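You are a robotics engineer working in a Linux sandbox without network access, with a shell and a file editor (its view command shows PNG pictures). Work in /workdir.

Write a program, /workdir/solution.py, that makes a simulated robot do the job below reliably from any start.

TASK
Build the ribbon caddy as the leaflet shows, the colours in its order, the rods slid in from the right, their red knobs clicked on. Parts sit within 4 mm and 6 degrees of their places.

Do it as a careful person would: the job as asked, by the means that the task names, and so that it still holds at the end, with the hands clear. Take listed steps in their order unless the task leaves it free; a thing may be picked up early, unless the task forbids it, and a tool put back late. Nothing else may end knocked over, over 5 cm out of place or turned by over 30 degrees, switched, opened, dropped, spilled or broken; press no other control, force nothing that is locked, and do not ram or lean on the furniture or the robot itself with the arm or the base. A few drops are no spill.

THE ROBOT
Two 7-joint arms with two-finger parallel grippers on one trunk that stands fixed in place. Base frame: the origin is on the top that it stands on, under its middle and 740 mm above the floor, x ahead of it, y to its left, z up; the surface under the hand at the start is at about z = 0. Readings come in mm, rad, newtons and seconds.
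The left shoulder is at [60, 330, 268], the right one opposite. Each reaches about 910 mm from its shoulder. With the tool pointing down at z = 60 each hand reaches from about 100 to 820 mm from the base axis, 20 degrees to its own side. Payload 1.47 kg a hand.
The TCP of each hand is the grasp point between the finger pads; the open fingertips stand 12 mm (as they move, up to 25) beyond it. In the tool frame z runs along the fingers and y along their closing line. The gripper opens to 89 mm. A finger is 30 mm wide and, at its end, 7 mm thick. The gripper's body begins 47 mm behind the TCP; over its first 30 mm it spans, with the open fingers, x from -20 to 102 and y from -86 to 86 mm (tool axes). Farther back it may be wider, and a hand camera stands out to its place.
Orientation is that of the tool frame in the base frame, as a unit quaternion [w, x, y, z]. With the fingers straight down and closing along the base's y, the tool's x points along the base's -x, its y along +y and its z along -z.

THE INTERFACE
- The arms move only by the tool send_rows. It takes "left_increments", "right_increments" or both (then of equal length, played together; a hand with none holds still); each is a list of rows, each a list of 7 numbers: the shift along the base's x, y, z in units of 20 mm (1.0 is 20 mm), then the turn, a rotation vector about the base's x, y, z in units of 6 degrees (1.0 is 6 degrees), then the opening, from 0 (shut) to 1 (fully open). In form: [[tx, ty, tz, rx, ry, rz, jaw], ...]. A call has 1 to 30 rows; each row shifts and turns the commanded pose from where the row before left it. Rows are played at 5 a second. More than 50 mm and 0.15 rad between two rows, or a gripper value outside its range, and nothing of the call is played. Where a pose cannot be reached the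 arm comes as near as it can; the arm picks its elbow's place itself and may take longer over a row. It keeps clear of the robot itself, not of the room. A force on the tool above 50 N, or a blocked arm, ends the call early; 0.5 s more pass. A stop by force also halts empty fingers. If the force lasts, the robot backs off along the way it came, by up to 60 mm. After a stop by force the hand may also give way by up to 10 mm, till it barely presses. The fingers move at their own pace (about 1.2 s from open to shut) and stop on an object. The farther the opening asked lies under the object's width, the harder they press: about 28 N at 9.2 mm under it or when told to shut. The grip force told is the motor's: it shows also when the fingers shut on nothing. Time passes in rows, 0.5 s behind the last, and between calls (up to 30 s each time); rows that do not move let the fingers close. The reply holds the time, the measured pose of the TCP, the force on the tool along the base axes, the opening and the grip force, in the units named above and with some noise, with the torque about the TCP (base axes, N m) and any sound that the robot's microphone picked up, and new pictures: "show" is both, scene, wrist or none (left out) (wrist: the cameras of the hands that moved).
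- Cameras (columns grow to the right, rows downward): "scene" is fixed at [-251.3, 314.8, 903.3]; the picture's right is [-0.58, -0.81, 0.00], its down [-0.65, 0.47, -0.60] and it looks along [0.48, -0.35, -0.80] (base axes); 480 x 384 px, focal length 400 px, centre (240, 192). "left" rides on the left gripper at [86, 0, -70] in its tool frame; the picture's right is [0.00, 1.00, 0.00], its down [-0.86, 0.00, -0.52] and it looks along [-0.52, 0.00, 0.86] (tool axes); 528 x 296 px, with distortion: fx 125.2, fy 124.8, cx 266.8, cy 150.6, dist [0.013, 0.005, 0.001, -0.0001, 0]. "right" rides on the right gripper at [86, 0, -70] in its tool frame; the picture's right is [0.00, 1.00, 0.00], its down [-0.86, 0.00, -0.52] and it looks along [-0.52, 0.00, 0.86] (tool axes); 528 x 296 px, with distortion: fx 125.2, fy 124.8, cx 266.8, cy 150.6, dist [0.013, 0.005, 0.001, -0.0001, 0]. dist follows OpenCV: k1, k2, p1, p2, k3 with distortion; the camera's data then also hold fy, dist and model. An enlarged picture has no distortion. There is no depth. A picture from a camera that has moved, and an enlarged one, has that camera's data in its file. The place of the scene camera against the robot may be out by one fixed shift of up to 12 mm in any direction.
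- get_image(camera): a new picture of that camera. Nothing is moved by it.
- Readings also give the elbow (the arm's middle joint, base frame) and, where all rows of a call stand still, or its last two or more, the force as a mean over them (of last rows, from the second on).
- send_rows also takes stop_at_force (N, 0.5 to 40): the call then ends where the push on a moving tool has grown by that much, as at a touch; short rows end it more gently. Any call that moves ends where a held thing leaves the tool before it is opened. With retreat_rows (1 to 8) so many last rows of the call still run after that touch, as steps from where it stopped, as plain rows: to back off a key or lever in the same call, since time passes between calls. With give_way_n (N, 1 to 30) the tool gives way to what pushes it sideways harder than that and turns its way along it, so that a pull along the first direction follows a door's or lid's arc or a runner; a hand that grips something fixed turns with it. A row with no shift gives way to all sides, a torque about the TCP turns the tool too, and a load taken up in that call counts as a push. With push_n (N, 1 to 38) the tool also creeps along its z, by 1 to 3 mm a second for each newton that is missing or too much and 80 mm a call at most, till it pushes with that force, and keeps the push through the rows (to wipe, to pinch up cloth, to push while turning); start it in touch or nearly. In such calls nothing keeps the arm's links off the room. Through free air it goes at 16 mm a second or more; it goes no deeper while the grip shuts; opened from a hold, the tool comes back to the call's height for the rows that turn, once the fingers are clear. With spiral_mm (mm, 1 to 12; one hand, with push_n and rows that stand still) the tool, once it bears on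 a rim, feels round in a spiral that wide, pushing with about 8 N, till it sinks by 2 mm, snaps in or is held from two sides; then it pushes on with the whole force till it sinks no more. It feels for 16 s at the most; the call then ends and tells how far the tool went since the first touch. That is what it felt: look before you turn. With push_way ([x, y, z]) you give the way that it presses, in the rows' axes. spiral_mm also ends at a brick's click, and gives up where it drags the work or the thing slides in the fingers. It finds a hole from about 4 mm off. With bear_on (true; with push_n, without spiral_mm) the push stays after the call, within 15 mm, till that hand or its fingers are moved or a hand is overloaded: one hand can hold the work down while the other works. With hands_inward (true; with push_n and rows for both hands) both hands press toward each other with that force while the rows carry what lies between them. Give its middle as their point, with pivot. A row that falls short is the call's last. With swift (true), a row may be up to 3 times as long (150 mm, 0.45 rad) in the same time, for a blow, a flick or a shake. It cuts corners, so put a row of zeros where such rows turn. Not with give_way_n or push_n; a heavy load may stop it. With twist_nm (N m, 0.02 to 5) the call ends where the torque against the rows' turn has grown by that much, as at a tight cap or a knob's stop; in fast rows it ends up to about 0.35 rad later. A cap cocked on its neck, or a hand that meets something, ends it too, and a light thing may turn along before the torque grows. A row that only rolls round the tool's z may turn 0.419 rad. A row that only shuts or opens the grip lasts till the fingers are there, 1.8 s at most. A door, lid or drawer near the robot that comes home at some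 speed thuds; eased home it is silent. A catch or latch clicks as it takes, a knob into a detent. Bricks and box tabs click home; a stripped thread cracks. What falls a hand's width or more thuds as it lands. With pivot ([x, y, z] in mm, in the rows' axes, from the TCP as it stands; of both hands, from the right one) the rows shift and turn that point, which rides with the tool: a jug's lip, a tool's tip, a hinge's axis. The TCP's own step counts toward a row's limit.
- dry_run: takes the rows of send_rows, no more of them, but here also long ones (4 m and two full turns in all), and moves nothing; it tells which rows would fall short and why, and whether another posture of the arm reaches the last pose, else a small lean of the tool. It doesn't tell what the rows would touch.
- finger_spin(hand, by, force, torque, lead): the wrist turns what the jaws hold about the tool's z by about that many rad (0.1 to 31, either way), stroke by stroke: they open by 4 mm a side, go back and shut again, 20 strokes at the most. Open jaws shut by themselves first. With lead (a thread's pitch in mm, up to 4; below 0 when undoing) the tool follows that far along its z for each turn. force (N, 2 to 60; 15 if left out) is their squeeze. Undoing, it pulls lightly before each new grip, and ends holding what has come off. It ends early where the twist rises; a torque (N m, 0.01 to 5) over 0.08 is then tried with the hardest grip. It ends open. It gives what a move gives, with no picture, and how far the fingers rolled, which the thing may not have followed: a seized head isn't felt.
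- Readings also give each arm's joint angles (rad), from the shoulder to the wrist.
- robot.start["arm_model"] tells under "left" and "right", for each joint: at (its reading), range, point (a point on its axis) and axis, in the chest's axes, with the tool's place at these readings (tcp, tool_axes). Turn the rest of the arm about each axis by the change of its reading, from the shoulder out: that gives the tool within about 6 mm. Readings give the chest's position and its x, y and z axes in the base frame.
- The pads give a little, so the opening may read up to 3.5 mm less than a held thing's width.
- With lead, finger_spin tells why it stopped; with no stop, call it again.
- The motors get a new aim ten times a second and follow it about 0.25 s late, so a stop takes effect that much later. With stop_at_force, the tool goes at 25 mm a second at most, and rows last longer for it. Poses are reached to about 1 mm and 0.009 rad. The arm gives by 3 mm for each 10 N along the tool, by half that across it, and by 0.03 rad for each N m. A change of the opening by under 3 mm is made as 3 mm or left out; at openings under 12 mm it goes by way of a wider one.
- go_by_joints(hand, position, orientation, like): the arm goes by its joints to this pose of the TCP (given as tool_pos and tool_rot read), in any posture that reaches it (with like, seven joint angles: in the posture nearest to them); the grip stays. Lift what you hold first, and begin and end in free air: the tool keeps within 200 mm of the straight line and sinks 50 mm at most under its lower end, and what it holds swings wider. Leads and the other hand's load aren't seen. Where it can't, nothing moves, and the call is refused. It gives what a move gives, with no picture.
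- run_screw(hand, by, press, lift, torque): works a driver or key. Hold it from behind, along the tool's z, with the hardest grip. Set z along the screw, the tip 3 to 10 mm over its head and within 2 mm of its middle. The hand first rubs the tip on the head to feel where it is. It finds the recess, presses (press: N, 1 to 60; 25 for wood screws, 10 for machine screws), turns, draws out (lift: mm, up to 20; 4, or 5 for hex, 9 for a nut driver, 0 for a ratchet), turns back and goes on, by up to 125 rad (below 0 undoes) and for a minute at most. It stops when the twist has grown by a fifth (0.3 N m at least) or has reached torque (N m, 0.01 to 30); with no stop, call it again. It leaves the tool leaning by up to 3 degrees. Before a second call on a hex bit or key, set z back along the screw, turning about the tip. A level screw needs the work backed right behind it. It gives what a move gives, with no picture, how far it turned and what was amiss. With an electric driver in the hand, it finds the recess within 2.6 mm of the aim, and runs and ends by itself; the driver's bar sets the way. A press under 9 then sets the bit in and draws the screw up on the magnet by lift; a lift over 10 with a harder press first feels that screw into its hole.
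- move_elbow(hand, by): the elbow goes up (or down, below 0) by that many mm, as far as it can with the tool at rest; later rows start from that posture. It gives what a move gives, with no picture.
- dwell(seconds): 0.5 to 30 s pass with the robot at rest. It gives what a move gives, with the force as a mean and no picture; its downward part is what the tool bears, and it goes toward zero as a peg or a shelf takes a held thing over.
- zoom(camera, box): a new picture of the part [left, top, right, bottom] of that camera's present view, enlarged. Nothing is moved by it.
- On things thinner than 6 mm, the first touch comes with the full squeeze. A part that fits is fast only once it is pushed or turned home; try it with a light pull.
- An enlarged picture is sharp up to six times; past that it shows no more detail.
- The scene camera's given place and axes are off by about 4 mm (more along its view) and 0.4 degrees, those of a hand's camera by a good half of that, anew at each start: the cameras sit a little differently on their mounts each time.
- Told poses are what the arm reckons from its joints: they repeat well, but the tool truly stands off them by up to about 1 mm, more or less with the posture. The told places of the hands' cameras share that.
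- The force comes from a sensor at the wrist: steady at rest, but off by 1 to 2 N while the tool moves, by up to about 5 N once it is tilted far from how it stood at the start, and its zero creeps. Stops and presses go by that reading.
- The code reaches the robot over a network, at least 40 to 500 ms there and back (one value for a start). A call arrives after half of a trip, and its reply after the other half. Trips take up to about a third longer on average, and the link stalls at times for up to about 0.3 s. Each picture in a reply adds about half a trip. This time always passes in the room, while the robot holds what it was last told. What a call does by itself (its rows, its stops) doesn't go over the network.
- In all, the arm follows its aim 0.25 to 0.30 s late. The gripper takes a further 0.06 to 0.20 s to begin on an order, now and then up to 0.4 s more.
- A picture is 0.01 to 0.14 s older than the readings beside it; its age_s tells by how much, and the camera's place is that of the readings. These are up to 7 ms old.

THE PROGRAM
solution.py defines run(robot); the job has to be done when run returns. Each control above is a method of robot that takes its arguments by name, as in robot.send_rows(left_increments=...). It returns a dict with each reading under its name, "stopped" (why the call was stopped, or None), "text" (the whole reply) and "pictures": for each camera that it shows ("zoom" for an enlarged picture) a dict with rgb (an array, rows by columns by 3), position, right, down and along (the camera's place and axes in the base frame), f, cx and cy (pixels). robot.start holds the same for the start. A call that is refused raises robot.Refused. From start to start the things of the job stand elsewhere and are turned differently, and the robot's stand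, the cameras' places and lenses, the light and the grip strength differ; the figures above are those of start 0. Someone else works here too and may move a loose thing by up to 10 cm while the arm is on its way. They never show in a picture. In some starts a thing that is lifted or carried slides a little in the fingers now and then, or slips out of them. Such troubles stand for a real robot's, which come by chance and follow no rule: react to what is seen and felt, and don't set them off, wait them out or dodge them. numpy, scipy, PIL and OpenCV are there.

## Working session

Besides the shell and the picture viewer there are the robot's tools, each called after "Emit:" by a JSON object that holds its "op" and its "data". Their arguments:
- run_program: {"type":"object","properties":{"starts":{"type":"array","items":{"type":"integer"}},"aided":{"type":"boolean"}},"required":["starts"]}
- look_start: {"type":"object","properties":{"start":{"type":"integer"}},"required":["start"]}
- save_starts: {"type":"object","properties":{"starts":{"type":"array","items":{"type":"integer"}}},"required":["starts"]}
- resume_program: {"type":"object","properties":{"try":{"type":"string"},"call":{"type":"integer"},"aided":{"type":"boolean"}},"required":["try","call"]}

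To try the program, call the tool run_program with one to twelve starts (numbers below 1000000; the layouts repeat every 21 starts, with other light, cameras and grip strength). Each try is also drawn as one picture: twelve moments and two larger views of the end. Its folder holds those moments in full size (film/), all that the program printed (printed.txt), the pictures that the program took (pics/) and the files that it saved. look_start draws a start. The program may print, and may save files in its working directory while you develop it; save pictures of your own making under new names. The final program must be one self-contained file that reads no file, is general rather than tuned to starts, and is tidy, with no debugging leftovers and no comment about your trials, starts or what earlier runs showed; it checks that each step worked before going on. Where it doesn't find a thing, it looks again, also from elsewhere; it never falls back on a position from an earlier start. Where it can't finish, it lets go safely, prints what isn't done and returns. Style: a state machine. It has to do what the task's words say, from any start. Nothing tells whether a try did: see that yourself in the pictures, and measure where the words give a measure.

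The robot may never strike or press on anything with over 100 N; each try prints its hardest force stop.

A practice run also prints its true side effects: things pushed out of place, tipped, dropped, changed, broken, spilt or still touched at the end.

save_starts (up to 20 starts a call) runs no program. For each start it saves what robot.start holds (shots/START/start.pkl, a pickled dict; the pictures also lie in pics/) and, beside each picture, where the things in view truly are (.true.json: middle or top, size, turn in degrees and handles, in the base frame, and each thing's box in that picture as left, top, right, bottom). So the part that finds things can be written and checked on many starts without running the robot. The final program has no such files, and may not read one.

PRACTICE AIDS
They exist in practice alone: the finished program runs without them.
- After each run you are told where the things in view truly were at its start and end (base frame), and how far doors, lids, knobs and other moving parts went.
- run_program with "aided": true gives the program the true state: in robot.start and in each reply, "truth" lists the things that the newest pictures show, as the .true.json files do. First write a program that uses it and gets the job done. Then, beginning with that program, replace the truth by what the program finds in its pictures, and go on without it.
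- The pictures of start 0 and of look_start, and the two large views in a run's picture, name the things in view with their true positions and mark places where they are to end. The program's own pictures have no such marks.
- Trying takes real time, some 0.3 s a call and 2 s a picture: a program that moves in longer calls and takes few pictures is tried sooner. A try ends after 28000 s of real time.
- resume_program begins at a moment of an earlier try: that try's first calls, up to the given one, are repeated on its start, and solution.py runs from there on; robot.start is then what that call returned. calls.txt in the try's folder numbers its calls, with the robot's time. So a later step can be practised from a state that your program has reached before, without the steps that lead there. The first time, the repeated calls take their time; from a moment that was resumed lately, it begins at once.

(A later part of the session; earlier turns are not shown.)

```bash
cd /workdir && cat src/50_arm* src/55_room* src/60_parts*
```

```text
# ---------------------------------------------------------------------------
# The robot: readings, moves and pictures
# ---------------------------------------------------------------------------

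CARRY_HEIGHT = 108.0


def hover_over(tool, rise):
    """Where the open fingers come from and go back to: higher by rise, in the plane of their pads."""
    closing = tool[:3, 1]
    way = Z - closing * closing[2] - 0.5 * tool[:3, 2]
    return shift(way * rise / way[2]) @ tool


class Setback(Exception):
    """A step did not work; the state machine decides what to do about it."""


class Refusal(Setback):
    """The robot refused a call and did not move."""


class Lost(Setback):
    """Things are not where they were believed to be, so the table has to be looked over again."""

    def __init__(self, what, how):
        super().__init__(f"the {what.name} {how}")


class Arm:
    """One arm with its gripper and its camera."""

    def __init__(self, robot, side):
        start = robot.start
        self.robot, self.side = robot, side
        self.kinematics = Kinematics(start["arm_model"][side], np.round(start["chest position"]))
        self.outward = np.sign(self.kinematics.shoulder[1])
        x, y, _ = self.kinematics.shoulder + (150, self.outward * 280, 0)
        self.parked = next(self.kinematics.postures(tool_down(x, y, 360, self.outward * 90)))
        self.other = None
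        self.load = None
        self.clicked = False
        self._read(start)
        self.opening = self.width
        self.lens = start["pictures"][side]
        self.picture_size = np.array(self.lens["rgb"].shape[1::-1], float)
        self.told_mount = inverse(self.pose) @ camera_pose(self.lens)
        self.mount = Offset(Offset.MOUNT)
        self.table_tint = TABLE_TINT

    def _read(self, reply):
        w, x, y, z = reply[self.side + "_tool_rot"]
        self.pose = shift(reply[self.side + "_tool_pos"])
        self.pose[:3, :3] = Rotation.from_quat([x, y, z, w]).as_matrix()
        self.joints = np.array(reply[self.side + "_joint angles"])
        self.width = reply[self.side + "_width"]
        self.force = np.array(reply[self.side + "_contact_force"])
        self.moment = np.array(reply[self.side + "_moment"])
        if self.load:
            self.load.pose = self.pose @ self.load.in_hand

    def call(self, control, **arguments):
        """Use a control of the robot and take the readings of both arms from its reply."""
        try:
            reply = getattr(self.robot, control)(**arguments)
        except self.robot.Refused as refusal:
            raise Refusal(f"{control} was refused: {refusal}") from refusal
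        self._read(reply)
        self.other._read(reply)
        self.clicked |= bool(re.search(r"heard:.*(snap|click)", reply["text"]))
        for arm in (self, self.other):
            if arm.load and arm.width < arm.load.grip.width - 5:
                part, arm.load = arm.load, None
                raise Lost(part, "slipped out of the fingers")
        return reply

    def gripper(self):
        return Thing("gripper", gripper_shape(round(self.width)), pose=self.pose)

    def rest(self, seconds=0.5):
        return self.call("dwell", seconds=seconds)

    def rows(self, start, end, speed):
        """Equal rows along the straight line between two poses."""
        way, rotvec = place(end) - place(start), rotvec_between(start, end)
        count = int(np.clip(np.ceil(max(np.linalg.norm(way) / (speed / 5), np.linalg.norm(rotvec) / 0.06)), 1, 28))
        return [[*(way / count / 20).tolist(), *(np.degrees(rotvec) / count / 6).tolist(), self._jaw()]] * count

    def still_rows(self, count):
        return [[0.0] * 6 + [self._jaw()]] * count

    def _jaw(self):
        return float(np.clip(self.opening / FULL_OPENING, 0, 1))

    def play(self, rows, **options):
        return self.call("send_rows", **{self.side + "_increments": rows}, **options)

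    def glide(self, target, speed=100.0, **options):
        """Go straight to the target; tells why the move was stopped, or None."""
        return self.play(self.rows(self.pose, target, speed) + self.still_rows(2), **options)["stopped"]

    def move(self, target, speed=100.0):
        """Go straight to the target through free air."""
        for _ in range(2):
            stopped = self.glide(target, speed)
            if stopped:
                break
            if distance(self.pose, target) < 3 and angle_between(self.pose, target) < 2:
                return
        raise Setback(f"the {self.side} hand did not get there: {stopped or 'out of reach'}")

    def settle(self, target):
        """Go straight to the target through free air and take out what error remains."""
        self.move(target, 60.0)
        for _ in range(3):
            if distance(self.pose, target) < 0.3 and angle_between(self.pose, target) < 0.15:
                return
            self.glide(between(self.pose, target, 0.7))

    def feel(self, target, force, speed=15.0):
        """Go towards the target till the tool meets this force; tells by how far it stopped short."""
        way = unit(place(target) - place(self.pose))
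        self.glide(target, speed, stop_at_force=force)
        return float((place(target) - place(self.pose)) @ way)

    def thread(self, poses, force):
        """Follow poses from the first, where the tool stands, unless it meets this force; tells if it got through."""
        for start, end in itertools.pairwise(poses):
            start = shift(0.5 * (place(self.pose) - place(start))) @ start
            if self.play(self.rows(start, end, 20.0) + self.still_rows(1), stop_at_force=force)["stopped"]:
                return False
        return True

    def press_against_other(self, way, most):
        """Push this way, giving to sideways forces while the other hand stands its ground, till there is a click."""
        other, stand, unloaded = self.other, self.other.pose, self.force
        for _ in range(25):
            force = self.force - unloaded
            if self.clicked or -force @ way > most:
                return
            steps = {self: 2.5 * way + 0.2 * (force - way * (force @ way)), other: place(stand) - place(other.pose)}
            self.call("send_rows", **{arm.side + "_increments": arm.rows(np.eye(4), shift(step), 100.0)
                                      + arm.still_rows(4) for arm, step in steps.items()})

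    def ease(self, way):
        """Give way to the push that the tool feels along this way."""
        give = 0.4 * np.clip(self.force @ way - 1, 0, 35)
        self.play(self.rows(np.eye(4), shift(give * way), 40.0) + self.still_rows(2))

    def withdraw(self, way):
        """Back off this way from what the shut fingers push, then rise clear."""
        self.ease(way)
        self.move(shift(10 * way) @ self.pose, 40.0)
        self.move(hover_over(self.pose, 80))

    def let_go(self, pose):
        """Leave the load where it now rests, at this pose, and rise clear of it."""
        part, self.load = self.load, None
        part.pose = pose
        self.set_opening(part.grip.width + 5)
        self.move(hover_over(self.pose, CARRY_HEIGHT - part.lowest()))

    def get_clear(self):
        """Rise from among the things on the table, with the load if there is one and with nothing else."""
        if self.load:
            rise = CARRY_HEIGHT - self.load.lowest()
            if rise > 3:
                self.move(shift(0, 0, rise) @ self.pose, 50.0)
        elif self.pose[2, 3] < CARRY_HEIGHT + 20:
            if self.opening < self.width - 3:
                self.set_opening(self.width + 6)
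            self.move(hover_over(self.pose, CARRY_HEIGHT + 35 - self.pose[2, 3]), 50.0)

    def search(self, way):
        """Feel round for the opening that the load has missed, and press it in."""
        self.play(self.still_rows(10), push_n=6, push_way=way.tolist(), spiral_mm=2.5)

    def set_opening(self, width):
        self.opening = width
        self.play(self.still_rows(4))

    def swing(self, joints, piece=1.3):
        """Go to a posture along the straight line between joint angles; in shorter pieces where one is refused."""
        pieces = int(np.abs(joints - self.joints)[:6].max() / piece) + 1 + (piece < 1)
        for posture in np.linspace(self.joints, joints, pieces + 1)[1:]:
            pose = self.kinematics.tool_pose(posture)
            x, y, z, w = Rotation.from_matrix(pose[:3, :3]).as_quat().tolist()
            try:
                stopped = self.call("go_by_joints", hand=self.side, position=place(pose).tolist(),
                                    orientation=[w, x, y, z], like=posture.tolist())["stopped"]
            except Refusal:
                if piece > 0.2:
                    self.swing(posture, piece / 3)
                else:
                    self.move(pose)
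            else:
                if stopped:
                    raise Setback(stopped)

    def pixels(self, points, pose):
        """Roughly where the hand's camera would show these points, with the tool at this pose."""
        local = apply(inverse(pose @ self.told_mount), np.atleast_2d(points))
        return self.lens["f"] * local[:, :2] / np.maximum(local[:, 2:], 10) + (self.lens["cx"], self.lens["cy"])

    def look(self, points, border=1.15, offset=None):
        """A picture from the hand's camera, enlarged as far as it still shows all these points."""
        pixels, size = self.pixels(points, self.pose), self.picture_size
        low, high = np.clip(pixels.min(0), 0, size), np.clip(pixels.max(0), 0, size)
        half = size / 2 * np.clip(border * ((high - low) / size).max(), 1 / 6, 0.9)
        middle = np.clip((low + high) / 2, half, size - half)
        try:
            reply = self.robot.zoom(camera=self.side, box=np.r_[middle - half, middle + half].tolist())
        except self.robot.Refused as refusal:
            raise Refusal(f"zoom was refused: {refusal}") from refusal
        return View(reply["pictures"]["zoom"], self, offset)


# ---------------------------------------------------------------------------
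# Keeping clear: which postures are free, and the ways between them
# ---------------------------------------------------------------------------

class Room:
    """The two arms and what stands on the table."""

    SWIVELS = (0.0, 0.5, -0.5)
    TRAVEL_GAP = 14.0

    def __init__(self, robot):
        self.left, self.right = self.arms = Arm(robot, "left"), Arm(robot, "right")
        self.left.other, self.right.other = self.right, self.left
        self.things, self.furniture = [], []

    def known(self):
        return [thing for thing in self.things + self.furniture if thing.pose is not None]

    def loads(self):
        return [arm.load for arm in self.arms if arm.load]

    def gap(self, balls, spare=(), table=True):
        """The least room between the balls and the table or what stands on it, other than the spared things."""
        least = (balls[:, 2] - balls[:, 3]).min() if table else 100.0
        for thing in self.known():
            if thing not in (*spare, *self.loads()):
                if (np.linalg.norm(balls[:, :3] - thing.middle(), axis=1) - balls[:, 3]).min() < (
                        least + thing.shape.radius):
                    least = min(least, thing.gap(balls))
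        return least

    def hand_fits(self, pose, width, spare=(), may_touch=False):
        """Whether the hand has room to work at this pose."""
        return (self.gap(moved_balls(pose, body_balls(width)), spare) > 5
                and self.gap(moved_balls(pose, finger_balls(width)), spare) > (-5 if may_touch else 0.3))

    @staticmethod
    def arm_balls(arm, joints):
        """The balls of the links, and those of the hand with what it holds."""
        links, tool = arm.kinematics.balls(joints)
        hand = hand_balls(arm.width)
        if arm.load:
            hand = np.vstack([hand, moved_balls(arm.load.in_hand, arm.load.shape.balls)])
        return links, moved_balls(tool, hand)

    def own_slack(self, arm, joints):
        """The room to spare between the arm and itself, the post and the things on the table."""
        links, hand = self.arm_balls(arm, joints)
        forearm = np.vstack(links[4:])
        camera = moved_balls(arm.kinematics.tool_pose(joints), CAMERA_BALL)
        fixed = np.vstack([POST_BALLS, arm.other.kinematics.links[0]])
        return min(ball_gap(hand, np.vstack(links[:4])) - 15, ball_gap(np.vstack(links[5:]), np.vstack(links[:2])) - 15,
                   ball_gap(camera, forearm) - 15, ball_gap(np.vstack([*links[2:], hand]), fixed) - 20,
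                   ball_gap(hand, links[0]) - 27, self.gap(forearm) - 25)

    def mutual_slack(self, arm, joints, other_joints):
        """The room to spare between the two arms."""
        links, hand = self.arm_balls(arm, joints)
        other_links, other_hand = self.arm_balls(arm.other, other_joints)
        return ball_gap(np.vstack([*links[1:], hand]), np.vstack([*other_links[1:], other_hand])) - 25

    def slack(self, arm, joints):
        """The room to spare all round, were the arm to pass through this posture at speed."""
        return min(self.gap(self.arm_balls(arm, joints)[1]) - self.TRAVEL_GAP, self.own_slack(arm, joints),
                   self.mutual_slack(arm, joints, arm.other.joints))

    def reach(self, arm, poses):
        """Postures in which the arm can pass straight through these poses, or None."""
        kinematics = arm.kinematics
        for swivel in self.SWIVELS:
            for joints in kinematics.postures(poses[-1], swivel):
                postures = []
                for pose in poses[::-1]:
                    joints = kinematics.follow(joints, pose)
                    if joints is None or min(self.own_slack(arm, joints),
                                             self.mutual_slack(arm, joints, arm.other.parked)) < 3:
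                        break
                    postures.insert(0, joints)
                else:
                    return postures
        return None

    @staticmethod
    def detours(arm, goal):
        """Postures by way of which the arm may get to the goal: lifted ones first, then ones drawn by chance."""
        kinematics, ends, chance = arm.kinematics, (arm.joints, goal), np.random.default_rng(0)
        for joints in ends:
            lifted = kinematics.follow(joints, shift(0, 0, 110) @ kinematics.tool_pose(joints))
            if lifted is not None:
                yield lifted
        for joints in ends:
            yield np.r_[joints[0], -0.45, 0, 2.1, 0, 1.5, joints[6]]
        for spread in np.linspace(0.1, 0.6, 120):
            joints = ends[0] + chance.random(7) * (ends[1] - ends[0]) + chance.normal(0, spread, 7)
            joints[3] -= spread
            if kinematics.is_easy(joints):
                yield joints

    def route(self, arm, goal):
        """Postures that lead to the goal along free straight lines between joint angles, or None."""
        least = min(0.0, self.slack(arm, arm.joints) - 3)

        def is_open(start, end):
            count = int((np.abs(end - start) * (14, 14, 14, 14, 9, 9, 5)).max()) + 2
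            return all(self.slack(arm, joints) > least for joints in np.linspace(end, start, count))

        def way_to(stop, ways):
            shortest = sorted(ways, key=lambda way: np.abs(np.diff([*way, stop], axis=0)).sum())[:4]
            return next((way for way in shortest if is_open(way[-1], stop)), None)

        if not is_open(goal, goal):
            return None
        if is_open(arm.joints, goal):
            return [goal]
        trees = [[arm.joints]], [[goal]]
        for stop in self.detours(arm, goal):
            there, back = ways = [way_to(stop, tree) for tree in trees]
            if there and back:
                return [*there[1:], stop, *back[::-1]]
            for tree, way in zip(trees, ways):
                if way:
                    tree.append([*way, stop])
        return None

    def travel(self, arm, goal, then=()):
        """Go to a posture; the other arm first leaves if it is in the way of that or of the postures to come."""
        apart = all(self.mutual_slack(arm, joints, arm.other.joints) > 0 for joints in (goal, *then))
        route = self.route(arm, goal) if apart else None
        if route is None:
            self.park(arm.other)
            route = self.route(arm, goal)
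        self.drive(arm, route)

    def park(self, arm):
        self.drive(arm, self.route(arm, arm.parked))

    @staticmethod
    def drive(arm, route):
        if route is None:
            raise Setback(f"there is no free way for the {arm.side} arm")
        for joints in route:
            if np.abs(joints - arm.joints).max() > 0.02:
                arm.swing(joints)


# ---------------------------------------------------------------------------
# The parts, how they are gripped and where the leaflet puts them
# ---------------------------------------------------------------------------

class Grip:
    """A way to hold a part: the tool's pose in the part's frame, and the openings that go with it."""

    def __init__(self, point, yaw, lean, depth, width, room, penalty=0.0):
        """The fingertips go depth beyond the point; before and after, the fingers stand room wider than the part."""
        self.pose = tool_down(*point, yaw) @ turn(Y, lean) @ shift(0, 0, depth - fingertip(width - 2))
        self.width, self.opening, self.penalty = width, width + room, penalty


def corner_depth(reach, lean):
    """How deep a leaning finger goes if its lower corner is to get this far down."""
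    return (reach - 15 * abs(np.sin(np.radians(lean)))) / np.cos(np.radians(lean))


def end_grip(way, lean, flip, below, penalty):
    """A grip on a round end that is led along x, either way: the fingers stay behind x = 0 and go below the axis."""
    sine, cosine = np.sin(np.radians(lean)), np.cos(np.radians(lean))
    point = (-way * (2.5 + 15 * cosine), 0, 15 * sine - below)
    return Grip(point, 180 * flip, lean * way * (-1 if flip else 1), 0, 24, 14, penalty)


class Stance:
    """A way in which a part rests, the height at which it is then best told from above, and what it lies in."""

    def __init__(self, pose, height, holder=None):
        self.pose, self.height, self.holder = pose, height, holder


class Kind:
    """What the parts of one sort have in common."""

    def __init__(self, name, shape, grips, turns, stances, way=-Z, run=0.0, edge_colour=None):
        """The turns leave a part looking the same. It is laid out in the first of the stances, and may come to the
        others by a fall. It goes into its seat along way, over the length of run."""
        self.name, self.shape, self.grips, self.turns, self.stances = name, shape, grips, turns, stances
        self.way, self.run, self.edge_colour = way, run, edge_colour


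LEANS = (0, 15, -15, 30, -30, 45, -45)
HALF_TURNS = [np.eye(4), turn(Z, 180)]
ROLLS = [turn(X, angle) for angle in range(0, 360, 15)]

BASES = Kind(
    "base", BASE,
    grips=[Grip((0, row, 34), yaw, 0, 8.5, 53, 9) for row in (-ROW, ROW) for yaw in (0, 180)],
    turns=[np.eye(4)], stances=[Stance(np.eye(4), 22)])
PANELS = Kind(
    "end panel", PANEL,
    grips=[Grip((0, 0, 52), 90, lean, corner_depth(18, lean), 12, 16) for lean in LEANS],
    turns=HALF_TURNS, run=24,
    stances=[Stance(shift(0, 0, 6), 68, PANEL_RACK), Stance(np.eye(4), 62), Stance(shift(0, 0, 6) @ turn(Y, 90), 11)])
REELS = Kind(
    "reel", REEL,
    grips=[Grip((0, 0, 0), 0, lean, corner_depth(13, lean), 54, 10) for lean in LEANS]
    + [Grip((lean / 9, 0, 0), 0, -lean, corner_depth(13, lean), 54, 10, 5) for lean in (45, -45)]
    + [Grip((0, 0, 0), 90, 0, 0, 22, 8, 30)],
    turns=[half @ roll for half in HALF_TURNS for roll in ROLLS], run=30,
    stances=[Stance(shift(0, 0, 31), 46, TRAY), Stance(shift(0, 0, 27), 42), Stance(shift(0, 0, 11) @ turn(Y, 90), 21)])
RODS = Kind(
    "rod", ROD,
    grips=[end_grip(-1, lean, flip, below, 13 - below) for lean in (0, 15) for flip in (0, 1) for below in (13, 9)],
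    turns=ROLLS, way=-X, run=262, edge_colour="shaded beech",
    stances=[Stance(shift(0, 0, 17), 17, ROD_RACK), Stance(shift(0, 0, 12) @ turn(Y, -1.7), 8.5)])
KNOBS = Kind(
    "knob", KNOB,
    grips=[end_grip(1, lean, flip, below, penalty) for flip in (0, 1)
           for lean, below, penalty in ((30, 19, 0), (45, 21, 0), (60, 22, 0), (90, 15, 0), (0, 9, 20), (-30, 4, 40))],
    turns=ROLLS, way=X, run=36, edge_colour="rosy",
    stances=[Stance(turn(Y, 90), 13), Stance(shift(0, 0, 12), 14), Stance(shift(0, 0, 22) @ turn(Y, -90), 19)])
BARS = Kind(
    "slotted bar", BAR,
    grips=[Grip((x, 0, 24), 0, lean, corner_depth(depth + abs(lean) / 8, lean), 10, 14, 15 - depth)
           for x in (-19, 19) for lean in LEANS for depth in (15, 10)],
    turns=HALF_TURNS, run=45, edge_colour="glossy walnut",
    stances=[Stance(np.eye(4), 20), Stance(shift(0, 0, 5) @ turn(X, 90), 9),
             Stance(shift(0, 0, 24) @ turn(X, 180), 14)])


class Part(Thing):
    """A part of the caddy. Its pose is None while it is not known, and follows the base while it has a seat."""

    def __init__(self, kind, colour, pose=None):
        super().__init__(f"{colour} {kind.name}" if kind is REELS else kind.name, kind.shape, colour, pose)
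        self.kind, self.edge_colour = kind, kind.edge_colour or colour
        self.in_hand = self.grip = None
        self.holder = Thing("holder", kind.stances[0].holder)

    @property
    def pose(self):
        return self.seat.pose if self.seat else self.loose_pose

    @pose.setter
    def pose(self, pose):
        self.seat, self.loose_pose = None, pose

    @property
    def carrier(self):
        return self.seat.base if self.seat and self.kind is PANELS else None

    def turn_shows(self):
        """Whether a picture can tell that the held part has turned between the pads."""
        return self.kind is not KNOBS and not (self.kind is REELS and abs(self.in_hand[1, 0]) > 0.7)


class Spot:
    """A place to put a part down on the table."""

    def __init__(self, pose):
        self.pose, self.way, self.run = pose, -Z, 15.0


class Seat:
    """A place in the caddy for a part of this kind and colour."""

    def __init__(self, name, kind, colour, base, point):
        self.name, self.kind, self.colour, self.base, self.point = name, kind, colour, base, point
        self.run = kind.run

    @property
    def pose(self):
        return self.base.pose @ shift(self.point)

    @property
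    def way(self):
        return self.base.pose[:3, :3] @ self.kind.way

    def shortfall(self, part):
        """How far the part has yet to go along the way in."""
        return float((place(self.pose) - place(part.pose)) @ self.way)

    def misfit(self, part, back=0.0):
        """By how many mm and degrees the part is off its place, or off the place that far back on the way in."""
        pose = shift(-back * self.way) @ self.pose
        axes = 1 if len(self.kind.turns) > 2 else 3
        cosine = np.abs(np.diag(pose[:3, :3].T @ part.pose[:3, :3]))[:axes].min()
        return np.linalg.norm(part.middle() - apply(pose, part.shape.middle)), np.degrees(np.arccos(min(cosine, 1)))

    def has_entered(self, part):
        """Whether a rod or knob is so far in that it only needs pushing."""
        back = self.shortfall(part)
        return self.kind in (RODS, KNOBS) and -6 < back < self.run / 2 and self.misfit(part, back)[0] < 6


def leaflet_seats(base):
    """The seats in the order of the leaflet's steps, seen from the side of the base with the red label."""
    rows = (("back", 1, ("blue", "purple", "pink", "white", "black")),
            ("front", -1, ("red", "orange", "yellow", "green", "teal")))
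    seats = [Seat(f"{end} panel", PANELS, "cream", base, (x, 0, 12)) for end, x in (("left", -109), ("right", 109))]
    seats += [Seat(f"{colour} reel", REELS, colour, base, (38 * k - 76, side * ROW, 51))
              for _, side, colours in rows for k, colour in enumerate(colours)]
    seats += [Seat(f"{row} rod", RODS, "beech", base, (115, side * ROW, 52.5)) for row, side, _ in rows]
    seats += [Seat(f"{row} knob", KNOBS, "red", base, (-115, side * ROW, 52.5)) for row, side, _ in rows]
    return seats + [Seat(f"{row} bar", BARS, "walnut", base, (0, side * 80, 28)) for row, side, _ in rows]
```

```bash
cd /workdir && cat src/65_eyes* src/70_plan*
```

```text
# ---------------------------------------------------------------------------
# Looking: the survey of the table, the search for parts and close measurements
# ---------------------------------------------------------------------------

def around(azimuths, ranges):
    """Places for a camera relative to what it looks at, each with a cost: azimuths come with theirs."""
    return [(cost + (out + up) / 10, apply(turn(Z, azimuth), (out, 0, up)))
            for azimuth, cost in azimuths for out, up in ranges]


class Eyes:
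    """Takes the hands' cameras to where they see best, and tells from their pictures where the parts are."""

    SURE, LIKELY, DOUBTFUL = 0.6, 0.4, 0.15

    def __init__(self, room):
        self.room, self.views = room, []
        self.low, self.high = np.array([-70.0, -860]), np.array([720.0, 860])
        upright = turn(Y, -90)
        self.screens = [Thing("post", POST, pose=upright)]
        self.screens += [Thing("column", COLUMN, pose=shift(*arm.kinematics.shoulder[:2]) @ upright)
                         for arm in room.arms]

    def in_sight(self):
        """What may hide a part."""
        return self.screens + [thing for thing in self.room.known() if thing.colour]

    def chart(self, views, point=None, size=0.0):
        if point is None:
            return Chart(views, self.low, self.high, self.screens)
        return Chart(views, np.maximum(point[:2] - size, self.low), np.minimum(point[:2] + size, self.high),
                     self.screens)

    def go_and_see(self, point, places, watcher=None, then=()):
        """Take a free hand to the cheapest of the places from which it sees the point; gives that arm.

        A watcher keeps clear of the postures in then, which the other arm is about to take.
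        """
        room, options = self.room, []
        for arm in [watcher] if watcher else [arm for arm in room.arms if not arm.load]:
            blinds = self.screens + [arm.other.gripper()]
            for cost, offset in places:
                if any(blind.hit(point + offset, point[None])[0] < 0.85 for blind in blinds):
                    continue
                for yaw in range(0, 360, 30):
                    tool = tool_down(*(point + offset), heading(offset) + yaw) @ shift(-place(arm.told_mount))
                    pixel = arm.pixels(point, tool)[0] / arm.picture_size
                    to_fingers = unit(-offset) @ unit(place(tool) - point - offset)
                    if np.abs(pixel - 0.5).max() < 0.36 and pixel[1] < 0.55:
                        options.append((cost + 150 * max(to_fingers - 0.6, 0) + 100 * max(0.3 - pixel[1], 0)
                                        + (distance(tool, arm.pose) + angle_between(tool, arm.pose)) / 40, arm, tool))
        for _, arm, tool in sorted(options, key=lambda option: option[0]):
            joints = next(arm.kinematics.postures(tool), None) if room.gap(moved_balls(
                tool, hand_balls(arm.width))) > room.TRAVEL_GAP else None
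            others = [arm.other.joints, *then] if watcher else [arm.other.parked]
            if joints is None or min(room.own_slack(arm, joints),
                                     *(room.mutual_slack(arm, joints, other) for other in others)) < 5:
                continue
            if not watcher or room.route(arm, joints):
                room.travel(arm, joints)
                arm.rest()
                return arm
        raise Setback("no hand can get to a place to look from")

    def survey(self):
        """Picture the whole table from above, each hand its own side."""
        room, self.views = self.room, []
        for arm in room.arms:
            for x, y in ((360, 690), (230, 570), (400, 440), (290, 310), (190, 170), (400, 130), (240, 20)):
                out = arm.outward
                postures = room.reach(arm, [tool_down(x, out * (y - 86), 370, out * 90)])
                if postures:
                    room.travel(arm, postures[0])
                    arm.rest()
                    self.views.append(arm.look([(x, out * (y + 125), 0), (x, out * (y - 350), 0)], 1.0))
                    self.views[-1].grippers += [Thing("load", load.shape, pose=load.pose) for load in room.loads()]
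            inner = [table_tint(view.rgb)[:2] for view in self.views
                     if view.arm is arm and abs(view.camera[1, 3]) < 450]
            arm.table_tint = np.median(inner, axis=0) if inner else arm.table_tint

    def find_furniture(self):
        """Find the table's ends and the leaflet, to keep both the search and the hands off them."""
        chart = self.chart(self.views)
        ys = chart.grid[0, :, 1][(chart.layer("table", 0) > 0.4).mean(0) > 0.25]
        if not len(ys):
            raise Setback("the table was not recognised")
        self.low[1], self.high[1] = ys.min(), ys.max()
        self.room.furniture = [Thing("beyond the table", BEYOND_TABLE, pose=shift(0, y))
                               for y in (ys.min() - 470, ys.max() + 430)]
        paper = (chart.layer("cream", 8) > 0.4) & (chart.grid[..., 0] > 420)
        paper &= (chart.grid[..., 1] > ys.min() + 100) & (chart.grid[..., 1] < ys.max() - 100)
        labels, count = ndimage.label(ndimage.binary_closing(ndimage.binary_opening(paper, iterations=2), iterations=4))
        if count:
            cells = chart.grid[labels == 1 + np.bincount(labels.ravel())[1:].argmax()]
            front = cells[cells[:, 0] < cells[:, 0].min() + 50]
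            pose = shift(front[:, 0].min(), (front[:, 1].min() + front[:, 1].max()) / 2)
            self.screens.append(Thing("leaflet", LEAFLET, pose=pose))
            self.room.furniture.append(self.screens[-1])

    def calibrate(self, base):
        """Learn how the cameras sit on their mounts, by turning each above the base."""
        room, views = self.room, []
        for arm in room.arms[::-1]:
            azimuth = heading(base.middle() - arm.kinematics.shoulder)
            for yaw in (135, 45, -45, -135):
                postures = room.reach(arm, [tool_down(*base.middle()[:2], 230, azimuth + arm.outward * yaw)])
                if postures:
                    room.travel(arm, postures[0])
                    arm.rest()
                    views.append(arm.look(base.corners(), 1.08))
        mounts = [arm.mount for arm in room.arms]
        if fit({base: level_doubt(base, across=0)}, views, self.in_sight(), 8, mounts)[base] < 0.8:
            for mount in mounts:
                mount.pose = np.eye(4)
            raise Lost(base, "was not where it had been seen")

    def read_label(self, base):
        """Make the base's front the long side that bears the red label."""
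        for half in sorted(HALF_TURNS, key=lambda half: (base.pose @ half)[0, 1]):
            pose = base.pose @ half
            front = heading(-pose[:3, 1])
            places = around([(front + off, abs(off)) for off in range(-60, 61, 20)], ((150, 200), (90, 200), (200, 260)))
            try:
                arm = self.go_and_see(apply(pose, (0, -95, 14)), places)
            except Setback:
                continue
            label = apply(pose, block(np.linspace(-20, 20, 15), (-95,), np.linspace(10.5, 17.5, 5)))
            view = arm.look(label, 2.0)
            if view.likeness(view.sample(view.project(label)[0][None]), "label").mean() > 0.3:
                base.pose = pose
                return
        raise Lost(base, "shows no label")

    def close_views(self, point):
        """Two pictures of the surroundings of a point, from above and from opposite sides."""
        views, azimuths = [], [(azimuth, 0) for azimuth in range(0, 360, 45)]
        for _ in range(2):
            arm = self.go_and_see(point, around(azimuths, ((50, 240), (120, 260), (200, 300))))
            views.append(arm.look(point + block((-120, 120), (-120, 120), (0,)), 1.0))
            seen_from = heading(place(views[0].camera) - point)
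            azimuths = [(seen_from + 180 + off, abs(off) / 4) for off in range(-120, 121, 30)]
        return views

    def is_still_there(self, part, chart):
        """Whether the survey shows the part where it is believed to be."""
        if part.seat:
            surface = [view.surface(part, self.in_sight()) for view in chart.nearest_views(part.middle())]
            return sum(map(len, surface)) < 30 or np.concatenate(surface).mean() > self.DOUBTFUL
        return part.pose is not None and chart.merit(part, self.in_sight(), 5) >= self.SURE

    def find(self, part, chart):
        """Find the part in the survey, looking more closely at doubtful places; tells whether it was found."""
        stances = part.kind.stances
        for tried in [stances] if part.grip else [stances[:1], stances[1:]]:
            for merit, pose, stance in chart.find(part, tried, 2, self.in_sight()):
                if self.DOUBTFUL < merit and (merit < self.SURE or len(tried) > 1):
                    point = apply(pose, part.shape.middle)
                    closer = self.chart(self.close_views(point), point, part.shape.radius + 60)
                    merit, pose, stance = (closer.find(part, stances, 1, self.in_sight()) or [(0, None, None)])[0]
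                if merit >= self.LIKELY:
                    part.pose = pose
                    if stance.holder and not part.grip:
                        part.holder.pose = pose
                    return True
        return False

    def confirm(self, part, views, reach):
        """Fit a part that should be resting in view, within twice the reach of where it is believed to be."""
        others, steps = self.in_sight(), (0, 2 * reach, -2 * reach)
        guesses = [shift(x, y) @ part.pose for x in steps for y in steps]
        share = best_fit(part, level_doubt(part, reach), guesses, views, others, reach)
        if share < 0.6 or fill(part, views, others) < 0.2:
            raise Lost(part, "is not where it had been seen")

    def follow_slide(self, arm, views):
        """Fit the arm's load roughly; it may have slid or turned between the pads."""
        part = arm.load
        guesses = [arm.pose @ shift(along, 0, down) @ turn(Y, angle) @ part.in_hand
                   for angle in ((0, 9, -9) if part.turn_shows() else (0,))
                   for along in (0, 9, -9) for down in (0, 9, 18, -9)]
        best_fit(part, slide_doubt(part, 6.0), guesses, views, self.in_sight(), 7)

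    def measure(self, part, base, doubt, views):
        """Fit the part and the base in the same pictures, so that the errors of the arms drop out.

        Tells whether the part was seen.
        """
        offsets = list(dict.fromkeys(view.offset for view in views))[1:]
        base.pose = flat_pose(*place(base.pose)[:2], heading(base.pose[:3, 0]))
        shares = fit({base: level_doubt(base, 2.0, 0.7, 0.15), part: doubt}, views, self.in_sight(), 5.0, offsets)
        return min(shares.values()) > 0.55 and fill(part, views, self.in_sight()) > 0.25


# ---------------------------------------------------------------------------
# Planning: which hand takes a part, by which grip, and where it can be put
# ---------------------------------------------------------------------------

class Plan:
    """One hand's move of one part: the grip, as turned at either end, and the postures on the way in there."""

    def __init__(self, part, goal, arm, grip, turns, postures):
        self.part, self.goal, self.arm, self.grip = part, goal, arm, grip
        self.first_turn, self.last_turn = (part.kind.turns[k] for k in turns)
        self.pick_postures, self.put_postures = postures
        self.choice = part, arm, grip, turns[0]

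    def grasp(self):
        return self.part.pose @ self.first_turn @ self.grip.pose

    def hover(self):
        return hover_over(self.grasp(), max(CARRY_HEIGHT - self.part.lowest(), 60))

    def tool(self, back):
        """The tool's pose that has the held part this far short of its goal."""
        return shift(-back * self.goal.way) @ self.goal.pose @ self.last_turn @ inverse(self.part.in_hand)

    def dipped(self, back):
        """The same for a rod, with its tip low: one that rubs the top of a reel's bore drags the reel askew."""
        hole = self.goal.pose @ shift(-6, 0)
        dip = np.degrees(2.3 / max(239 - back, 90))
        return hole @ turn(Y, -dip) @ inverse(hole) @ self.tool(back)


class Push:
    """How a hand's shut fingers come behind a rod or knob and push it towards its seat."""

    def __init__(self, part, seat, arm, attitude):
        self.part, self.goal, self.arm, self.postures = part, seat, arm, None
        self.choice = part, arm, attitude
        lean, roll, flip = attitude
        way = seat.way
        tool = turn(Z, heading(way)) @ turn(X, roll) @ turn(Y, -lean) @ tool_down(0, 0, 0, 180 * flip)
        side = -1 if flip else 1
        corner, spot = apply(tool, [(15 * side, 0, fingertip(0)), (12 * side, 0, fingertip(0) - 5)])
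        end = min(apply(seat.pose, part.shape.corners * X), key=way.dot)
        self.home = shift(end - spot + way * ((spot - corner) @ way)) @ tool
        self.behind = shift(-(max(seat.shortfall(part), 0) + 10) * way) @ self.home
        self.hover = hover_over(self.behind, 80)


class Planner:
    MOST_SLANT = 66.0

    def __init__(self, room):
        self.room = room
        self.failed = collections.Counter()

    def pick_postures(self, arm, part, grip, tool):
        hover = hover_over(tool, max(CARRY_HEIGHT - part.lowest(), 60))
        poses = [between(hover, tool, share) for share in (0, 0.5, 0.8, 1)]
        fits = all(self.room.hand_fits(pose, grip.opening, [part]) for pose in poses[::-1])
        return self.room.reach(arm, poses) if fits else None

    def put_postures(self, arm, part, grip, tool, goal):
        entry = shift(-goal.run * goal.way) @ tool
        lowest = apply(shift(-goal.run * goal.way) @ goal.pose, part.shape.corners)[:, 2].min()
        poses = [shift(0, 0, CARRY_HEIGHT + 8 - lowest) @ entry]
        poses += [between(entry, tool, share) for share in np.linspace(0, 1, 2 + int(goal.run / 70))]
        fits = all(self.room.hand_fits(pose, grip.width + 5, [part], part.kind is BARS) for pose in poses[::-1])
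        return self.room.reach(arm, poses) if fits else None

    @staticmethod
    def strain(joints):
        """A cost for postures that are near a limit or hold the elbow out."""
        return 10 * abs(joints[2]) + 30 * max(abs(joints[6]) - 2.4, 0) + 60 * max(joints[3] - 2.9, 0)

    def arms_for(self, goal):
        """A knob goes on by the left hand, since the right one has to hold the rod against it."""
        return [self.room.left] if isinstance(goal, Seat) and goal.kind is KNOBS else self.room.arms

    def plan(self, part, goal):
        """The easiest plan that takes the part to the goal in one grip, or None."""
        turns, options = part.kind.turns, []
        for grip in part.kind.grips:
            firsts, lasts = ([(slant(pose @ one @ grip.pose), k) for k, one in enumerate(turns)
                              if slant(pose @ one @ grip.pose) < self.MOST_SLANT] for pose in (part.pose, goal.pose))
            for arm in self.arms_for(goal):
                stretch = sum(abs(np.linalg.norm((place(pose) - arm.kinematics.shoulder)[:2]) - 380) / 20
                              for pose in (part.pose, goal.pose))
                options += [(stretch + grip.penalty + first_slant + 1.2 * last_slant
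                             + 25 * self.failed[part, arm, grip, first], arm, grip, first, last)
                            for first_slant, first in firsts for last_slant, last in lasts]

        @functools.cache
        def pick(arm, grip, k):
            return self.pick_postures(arm, part, grip, part.pose @ turns[k] @ grip.pose)

        @functools.cache
        def put(arm, grip, k):
            return self.put_postures(arm, part, grip, goal.pose @ turns[k] @ grip.pose, goal)

        best, least = None, np.inf
        for cost, arm, grip, first, last in sorted(options, key=lambda option: option[0]):
            if cost < least and put(arm, grip, last) and pick(arm, grip, first):
                postures = pick(arm, grip, first), put(arm, grip, last)
                start, end = postures[0][-1], postures[1][-1]
                cost += self.strain(start) + self.strain(end) + 2 * abs(start[6] - end[6])
                if cost < least:
                    best, least = Plan(part, goal, arm, grip, (first, last), postures), cost
        return best

    def onward(self, arm, goal):
        """A plan that takes the arm's load to the goal as it is held now, or None."""
        part = arm.load
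        tools = [goal.pose @ one @ inverse(part.in_hand) for one in part.kind.turns]
        for k in np.argsort([slant(tool) + angle_between(tool, arm.pose) / 4 for tool in tools]):
            postures = slant(tools[k]) < self.MOST_SLANT and self.put_postures(arm, part, part.grip, tools[k], goal)
            if postures:
                return Plan(part, goal, arm, part.grip, (k, k), (None, postures))
        return None

    def pushes(self, part, seat, arm):
        """The ways, easiest first, in which this arm can push a rod or knob home."""
        def cost(attitude):
            return attitude[0] + 1.2 * abs(attitude[1]) + 25 * self.failed[part, arm, attitude]

        for attitude in sorted(itertools.product((0, 15, 30, 45, 60), (0, 15, -15, 30, -30, 45, -45), (1, 0)), key=cost):
            push = Push(part, seat, arm, attitude)
            poses = [push.hover, push.behind, push.home]
            if all(self.room.hand_fits(pose, 0, [part]) for pose in poses):
                push.postures = self.room.reach(arm, poses)
                if push.postures:
                    yield push

    def backing(self, rod, plan, postures):
        """How the free hand can hold the rod while the plan's arm goes through these postures, or None."""
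        backer = plan.arm.other
        return next((push for push in self.pushes(rod, rod.seat, backer)
                     if all(self.room.mutual_slack(backer, own, other) > 0
                            for own in push.postures for other in postures)), None)

    def free_spots(self, part, poses, gap):
        """Those of the poses at which the part would stand clear of all else, each with the room around it."""
        for pose in poses:
            room = self.room.gap(moved_balls(pose, part.shape.balls), [part], table=False)
            if room > gap:
                yield pose, room

    def sites(self, base):
        """Where to build, best first: the label towards the robot, within easy reach of both hands."""
        def cost(pose, room):
            x, y, _ = place(pose)
            return (abs(x - 345) / 3 + abs(y - 20) / 8 + abs(wrap(heading(pose[:3, 1])))
                    + 2 * max(35 - room, 0) + 35 * (pose is not base.pose))

        poses = [flat_pose(x, y, yaw) for x in range(230, 410, 15) for y in range(-220, 241, 15)
                 for yaw in (-105, -90, -75)]
        if abs(heading(base.pose[:3, 1])) < 20 and base.lowest() < 10:
            poses.append(base.pose)
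        return [Spot(pose) for pose, _ in sorted(self.free_spots(base, poses, 6), key=lambda spot: cost(*spot))[:30]]

    def resting_spots(self, part, stance):
        """Free places on the table for the part in this stance, those that both hands reach easily first."""
        level = shift(-apply(stance.pose, part.shape.middle) * (1, 1, 0)) @ stance.pose
        poses = [flat_pose(x, y, yaw) @ level for x in range(150, 480, 30) for y in range(-400, 401, 30)
                 for yaw in (0, 90)]
        spots = sorted(self.free_spots(part, poses, 30), key=lambda spot: np.linalg.norm(
            apply(spot[0], part.shape.middle) - (380, 100, 0)) - 3 * min(spot[1], 70))
        return [Spot(pose) for pose, _ in spots[:40]]

    def relay(self, part, seat):
        """A plan that puts the part down where one grip can take it on to its seat, or None."""
        present = part.pose
        for stance in part.kind.stances:
            for spot in [] if stance.holder else self.resting_spots(part, stance):
                part.pose = spot.pose
                onward = self.plan(part, seat)
                part.pose = present
                plan = onward and self.plan(part, spot)
                if plan:
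                    return plan
        return None

    def put_down(self, arm):
        """A plan that puts the arm's load on the table, or None."""
        part = arm.load
        spots = self.sites(part) if part.kind is BASES else (
            spot for stance in part.kind.stances if not stance.holder for spot in self.resting_spots(part, stance))
        return next(filter(None, (self.onward(arm, spot) for spot in spots)), None)
```

```bash
cd /workdir && cat src/80_job*
```

```text
# ---------------------------------------------------------------------------
# The job, as a state machine
# ---------------------------------------------------------------------------

class State(enum.Enum):
    """Each state is carried out by the method of Job with its name, which gives the next state."""

    SURVEY = enum.auto()
    CALIBRATE = enum.auto()
    FIND_PARTS = enum.auto()
    CHOOSE = enum.auto()
    CHOOSE_SITE = enum.auto()
    APPROACH = enum.auto()
    GRASP = enum.auto()
    CARRY = enum.auto()
    SET_DOWN = enum.auto()
    ALIGN = enum.auto()
    LOWER = enum.auto()
    SLIDE_ROD = enum.auto()
    PUSH_ROD = enum.auto()
    FIT_KNOB = enum.auto()
    CLICK_KNOB = enum.auto()
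    VERIFY = enum.auto()
    INSPECT = enum.auto()
    RECOVER = enum.auto()
    FINISH = enum.auto()
    DONE = enum.auto()


class Job:
    PATIENCE, PATIENCE_IN_ALL = 8, 40  # setbacks over one part, and over the whole job
    TOLERANCE = 3.5, 5.5  # mm, degrees

    def __init__(self, robot):
        self.room = Room(robot)
        self.eyes, self.planner = Eyes(self.room), Planner(self.room)
        self.base = Part(BASES, "oak")
        self.seats = leaflet_seats(self.base)
        self.parts = [Part(seat.kind, seat.colour) for seat in self.seats]
        self.room.things += [self.base, *self.parts, *(part.holder for part in self.parts)]
        self.is_calibrated = self.base_is_set = False
        self.plan = self.setback = None
        self.setbacks = self.setbacks_in_all = 0

    def step(self, state):
        try:
            return getattr(self, state.name.lower())()
        except Setback as setback:
            print(f"{state.name}: {setback}")
            self.setback = setback
            return State.RECOVER

    def open_seats(self):
        return [seat for seat in self.seats if all(part.seat is not seat for part in self.parts)]

    def candidates(self, seat):
        """The loose parts that suit the seat and have been found, nearest first."""
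        parts = [part for part in self.parts if (part.kind, part.colour) == (seat.kind, seat.colour)
                 and not part.seat and part.pose is not None]
        return sorted(parts, key=lambda part: (not seat.has_entered(part), distance(part.pose, seat.pose)))

    def is_threaded(self, part):
        """Whether the part is a rod in the caddy or is held by one, so that it cannot be lifted out."""
        if part.seat and part.kind in (PANELS, REELS):
            return any(rod.kind is RODS and self.is_threaded(rod) and part.gap(moved_balls(rod.pose, ROD.balls)) < 0
                       for rod in self.parts)
        return part.pose is not None and any(seat.kind is part.kind and seat.has_entered(part) for seat in self.seats)

    def is_weary(self, beyond=0):
        return self.setbacks > self.PATIENCE + beyond or self.setbacks_in_all > self.PATIENCE_IN_ALL + beyond

    # -- Taking stock ---------------------------------------------------------

    def survey(self):
        """Picture the table and find the base on it."""
        eyes, base = self.eyes, self.base
        eyes.survey()
        if not self.room.furniture:
            eyes.find_furniture()
        chart = eyes.chart(eyes.views)
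        if base not in self.room.loads() and not eyes.is_still_there(base, chart):
            if not eyes.find(base, chart):
                raise Lost(base, "was not found")
            base.pose = max((base.pose @ half for half in HALF_TURNS), key=lambda pose: pose[0, 1])
            self.base_is_set = any(part.seat for part in self.parts)
        return State.FIND_PARTS if self.is_calibrated else State.CALIBRATE

    def calibrate(self):
        self.eyes.calibrate(self.base)
        self.is_calibrated = True
        return State.FIND_PARTS

    def find_parts(self):
        """Find each part that is not, or no longer, where it was believed to be."""
        chart = self.eyes.chart(self.eyes.views)
        free = [part for part in self.parts if part not in self.room.loads() and not self.is_threaded(part)]
        missing = [part for part in free if not self.eyes.is_still_there(part, chart)]
        for part in missing:
            part.pose = None
        for part in sorted(missing, key=lambda part: (part.colour == "black", part.kind is KNOBS)):
            self.eyes.find(part, chart)
        return State.CHOOSE

    # -- Deciding -------------------------------------------------------------

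    def choose(self):
        """Plan the next step of the leaflet."""
        planner, seats = self.planner, self.open_seats()
        self.plan = None
        for arm in self.room.arms:
            if arm.load:
                grip_anew = self.setbacks % 3 == 0 or self.is_weary() or arm.load not in self.candidates(seats[0])
                self.plan = (not grip_anew and planner.onward(arm, seats[0])) or planner.put_down(arm)
                if not self.plan:
                    raise Setback(f"there is no place to put the {arm.load.name}")
                return State.CARRY
        if not seats:
            return State.INSPECT
        if self.is_weary():
            return State.FINISH
        if not self.base_is_set:
            return State.CHOOSE_SITE
        seat, parts = seats[0], self.candidates(seats[0])
        if not parts:
            raise Lost(seat, "has not been found")
        if seat.has_entered(parts[0]):
            return State.PUSH_ROD if seat.kind is RODS else State.CLICK_KNOB
        plans = (make(part, seat) for make in (planner.plan, planner.relay) for part in parts)
        self.plan = next(filter(None, plans), None)
        if not self.plan:
            raise Lost(seat, "cannot be gripped as it lies")
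        return State.APPROACH

    def choose_site(self):
        """Plan to stand the base with its label towards the robot, unless it stands well as it is."""
        self.eyes.read_label(self.base)
        for spot in self.planner.sites(self.base):
            if spot.pose is self.base.pose:
                self.base_is_set = True
                return State.CHOOSE
            self.plan = self.planner.plan(self.base, spot)
            if self.plan:
                return State.APPROACH
        raise Lost(self.base, "cannot be turned to face the robot")

    # -- Fetching a part ------------------------------------------------------

    def approach(self):
        """Go over the part and see that it is still there."""
        plan, arm, part = self.plan, self.plan.arm, self.plan.part
        self.room.travel(arm, plan.pick_postures[0], plan.pick_postures)
        arm.set_opening(plan.grip.opening)
        self.eyes.confirm(part, [arm.look(part.corners(), 1.3)], 7)
        arm.move(between(plan.hover(), plan.grasp(), 0.5))
        self.eyes.confirm(part, [arm.look(part.corners(), 1.2)], 3)
        return State.GRASP

    def grasp(self):
        plan, arm, part = self.plan, self.plan.arm, self.plan.part
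        hover = plan.hover()
        if arm.feel(plan.grasp(), 8, 25) > 2.5:
            raise Lost(part, "could not be reached by the fingers")
        arm.set_opening(0)
        if abs(arm.width - plan.grip.width + 1) > 3:
            raise Lost(part, "was not gripped")
        part.in_hand, part.grip, arm.load = inverse(arm.pose) @ part.pose @ plan.first_turn, plan.grip, part
        arm.move(shift(0, 0, 25) @ arm.pose, 40)
        arm.move(hover)
        return State.CARRY

    def carry(self):
        plan = self.plan
        self.room.travel(plan.arm, plan.put_postures[0], plan.put_postures)
        return State.SET_DOWN if isinstance(plan.goal, Spot) else State.ALIGN

    def set_down(self):
        """Put the load on the table."""
        plan, arm, part = self.plan, self.plan.arm, self.plan.part
        arm.move(plan.tool(45))
        if arm.feel(plan.tool(-12), 11 if part is self.base else 5, 15) > 12 + 20:
            raise Lost(part, "met something above the table")
        arm.let_go(plan.goal.pose)
        self.eyes.confirm(part, [arm.look(part.corners(), 1.3)], 7)
        self.base_is_set = True
        return State.CHOOSE

    # -- Putting it in --------------------------------------------------------

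    def align(self):
        """Bring the load before its seat, and measure where the two truly are."""
        plan, arm, part, base, eyes = self.plan, self.plan.arm, self.plan.part, self.base, self.eyes
        entry = plan.tool(plan.goal.run + 8 * (part.kind in (PANELS, REELS)))
        leading = (-235, 0, 0) if part.kind is RODS else part.shape.middle
        watchers = [arm]
        if part.kind is not REELS:
            azimuths = [(heading(entry[:3, 1]) + off, abs(abs(wrap(off, 180)) - 20)) for off in range(0, 360, 20)]
            places = around(azimuths, ((170, 140), (150, 190), (230, 180), (300, 240)))
            watchers.append(eyes.go_and_see(apply(entry @ part.in_hand, leading), places, arm.other, plan.put_postures))
        eyes.confirm(base, [watchers[-1].look(base.corners(), 1.1)], 7)
        if arm.feel(entry, 6, 25) > 3:
            raise Lost(part, "met something on the way to its seat")
        views = []
        for watcher in watchers:
            views.append(watcher.look(np.vstack([part.corners(), base.corners()]), 1.05))
            if part.kind in (REELS, KNOBS) or part.kind is RODS and watcher is not arm:
                detail = apply(part.pose, leading) + block((-30, 30), (-30, 30), (-30, 30))
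                views.append(watcher.look(detail, 1.0, views[-1].offset))
        believed = part.pose
        eyes.follow_slide(arm, views)
        if not eyes.measure(part, base, slide_doubt(part, 4.0), views):
            raise Setback(f"the {part.name} is not seen clearly before its seat")
        part.in_hand = inverse(arm.pose) @ part.pose
        if distance(believed, part.pose) > 4.5 or angle_between(believed, part.pose) > 4:
            raise Setback(f"the {part.name} has slid in the fingers")
        return {RODS: State.SLIDE_ROD, KNOBS: State.FIT_KNOB}.get(part.kind, State.LOWER)

    def lower(self):
        """Lower a panel, reel or bar into its seat."""
        plan, arm, part, seat = self.plan, self.plan.arm, self.plan.part, self.plan.goal
        arm.settle(plan.tool(seat.run - 8))
        arm.feel(plan.tool(-4), 5, 12)
        if seat.shortfall(part) > 3.5:
            arm.search(seat.way)
            arm.ease(-seat.way)
        short = seat.shortfall(part)
        if short > 3.5:
            raise Setback(f"the {part.name} stopped {short:.0f} mm short")
        arm.let_go(seat.pose)
        return State.VERIFY

    def slide_rod(self):
        """Lead a rod in until the caddy bears it."""
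        plan, arm, rod, seat = self.plan, self.plan.arm, self.plan.part, self.plan.goal
        arm.settle(plan.dipped(252))
        arm.thread([plan.dipped(back) for back in np.linspace(252, 85, 8)], 4)
        short = seat.shortfall(rod)
        if short > 125:
            arm.thread([plan.dipped(back) for back in np.linspace(short, seat.run, 6)], 15)
            raise Setback(f"the rod stopped {short:.0f} mm short")
        arm.let_go(shift(-short * seat.way) @ seat.pose)
        return State.PUSH_ROD

    def push_rod(self):
        """Push the rod home with the shut fingers: loose, it finds its own way through the last holes."""
        seat = self.open_seats()[0]
        rod = self.candidates(seat)[0]
        self.plan = push = next((push for arm in self.room.arms[::-1] for push in self.planner.pushes(rod, seat, arm)), None)
        arm = self.get_behind(push)
        arm.thread([between(arm.pose, push.home, share) for share in np.linspace(0, 1, 4)], 4)
        short = (place(push.home) - place(arm.pose)) @ seat.way
        rod.pose = shift(-short * seat.way) @ seat.pose
        arm.withdraw(-seat.way)
        if short > 3:
            raise Setback(f"the rod stopped {short:.0f} mm short")
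        return State.VERIFY

    def fit_knob(self):
        """Stick a knob on the tip of its rod, with the other hand behind the rod's head."""
        plan, arm, knob, seat = self.plan, self.plan.arm, self.plan.part, self.plan.goal
        backing = self.planner.backing(self.rod_of(seat), plan, plan.put_postures[1:])
        backer = self.get_behind(backing)
        backer.feel(shift(-1.5 * seat.way) @ backing.home, 4, 12)
        high = shift(0, 0, 0.7)  # the rod can give upwards, but not downwards
        arm.settle(high @ plan.tool(20))
        arm.feel(high @ plan.tool(0), 10, 10)
        short = seat.shortfall(knob)
        arm.ease(-seat.way)
        backer.withdraw(seat.way)
        if short > 8:
            arm.move(plan.tool(seat.run), 30)
            raise Setback("the knob missed the rod")
        arm.let_go(shift(-short * seat.way) @ seat.pose)
        return State.CLICK_KNOB

    def click_knob(self):
        """Press knob and rod together between the shut fingers of both hands, which push harder than a grip holds."""
        planner, seat = self.planner, self.open_seats()[0]
        knob, backing = self.candidates(seat)[0], None
        for self.plan in planner.pushes(knob, seat, self.room.left):
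            backing = planner.backing(self.rod_of(seat), self.plan, self.plan.postures)
            if backing:
                break
        if not backing:
            raise Setback("the hands cannot get at both ends of the rod")
        self.room.travel(self.plan.arm, self.plan.postures[0])
        backer, arm = self.get_behind(backing), self.get_behind(self.plan)
        backer.feel(shift(-1.5 * seat.way) @ backing.home, 4, 12)
        arm.clicked = False
        arm.press_against_other(seat.way, 32)
        arm.withdraw(-seat.way)
        backer.withdraw(seat.way)
        if not arm.clicked:
            raise Setback("the knob did not click")
        knob.pose = seat.pose
        return State.VERIFY

    def rod_of(self, knob_seat):
        return next(part for part in self.parts if part.kind is RODS and part.seat.point[1] == knob_seat.point[1])

    def get_behind(self, push):
        """Bring the shut fingers to where the push begins; gives their arm."""
        if not push:
            raise Setback("no hand can get behind the rod")
        self.room.travel(push.arm, push.postures[0], push.postures)
        push.arm.set_opening(0)
        if push.arm.feel(push.behind, 5, 25) > 2.5:
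            raise Setback(f"the fingers did not get behind the {push.part.name}")
        return push.arm

    # -- Checking -------------------------------------------------------------

    def sits_well(self, part, seat, views):
        part.pose = seat.pose
        seen = self.eyes.measure(part, self.base, level_doubt(part, 2.0, 1.5, 2.0), views)
        return seen and all(np.less(seat.misfit(part), self.TOLERANCE))

    def verify(self):
        """See that the part sits in its seat; if a first look leaves a doubt, from two more sides."""
        arm, part, seat = self.plan.arm, self.plan.part, self.plan.goal
        views = [arm.look(self.base.corners(), 1.05)]
        views.append(arm.look(part.corners(), 1.2, views[0].offset))
        if not (self.sits_well(part, seat, views) or self.sits_well(part, seat, self.eyes.close_views(place(seat.pose)))):
            raise Lost(part, "does not sit in its seat")
        part.seat, self.setbacks = seat, 0
        return State.CHOOSE

    def inspect(self):
        """Look the finished caddy over from both its ends."""
        self.plan, views = None, []
        for end in (0, 180):
            azimuths = [(heading(self.base.pose[:3, 0]) + end + off, abs(off)) for off in (0, 25, -25, 50, -50)]
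            arm = self.eyes.go_and_see(self.base.middle(), around(azimuths, ((150, 250), (110, 290))))
            views.append(arm.look(np.vstack([part.corners() for part in (self.base, *self.parts)]), 1.05))
        for part in self.parts:
            seat = part.seat
            if not self.sits_well(part, seat, views):
                print(f"The {seat.name} no longer seems to sit well.")
            part.seat = seat
        return State.FINISH

    # -- Setbacks, and the end ------------------------------------------------

    def recover(self):
        """Get the hands clear, then look again or plan anew."""
        self.setbacks, self.setbacks_in_all = self.setbacks + 1, self.setbacks_in_all + 1
        if self.is_weary(beyond=3):
            return State.FINISH
        if self.plan:
            self.planner.failed[self.plan.choice] += 1
        for arm in self.room.arms:
            arm.get_clear()
        return State.SURVEY if isinstance(self.setback, Lost) or not self.is_calibrated else State.CHOOSE

    def finish(self):
        """Leave the hands empty and clear of the work, and tell what is not done."""
        for arm in self.room.arms:
            try:
                if arm.load:
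                    arm.feel(shift(0, 0, -arm.load.lowest() - 10) @ arm.pose, 10, 25)
                    arm.let_go(arm.load.pose)
                self.room.travel(arm, arm.parked)
            except Setback as setback:
                print(f"FINISH: {setback}")
        missing = ", ".join(seat.name for seat in self.open_seats())
        print(f"Not done: {missing}." if missing else "The ribbon caddy is built.")
        return State.DONE


def run(robot):
    job, state = Job(robot), State.SURVEY
    while state is not State.DONE:
        state = job.step(state)
```

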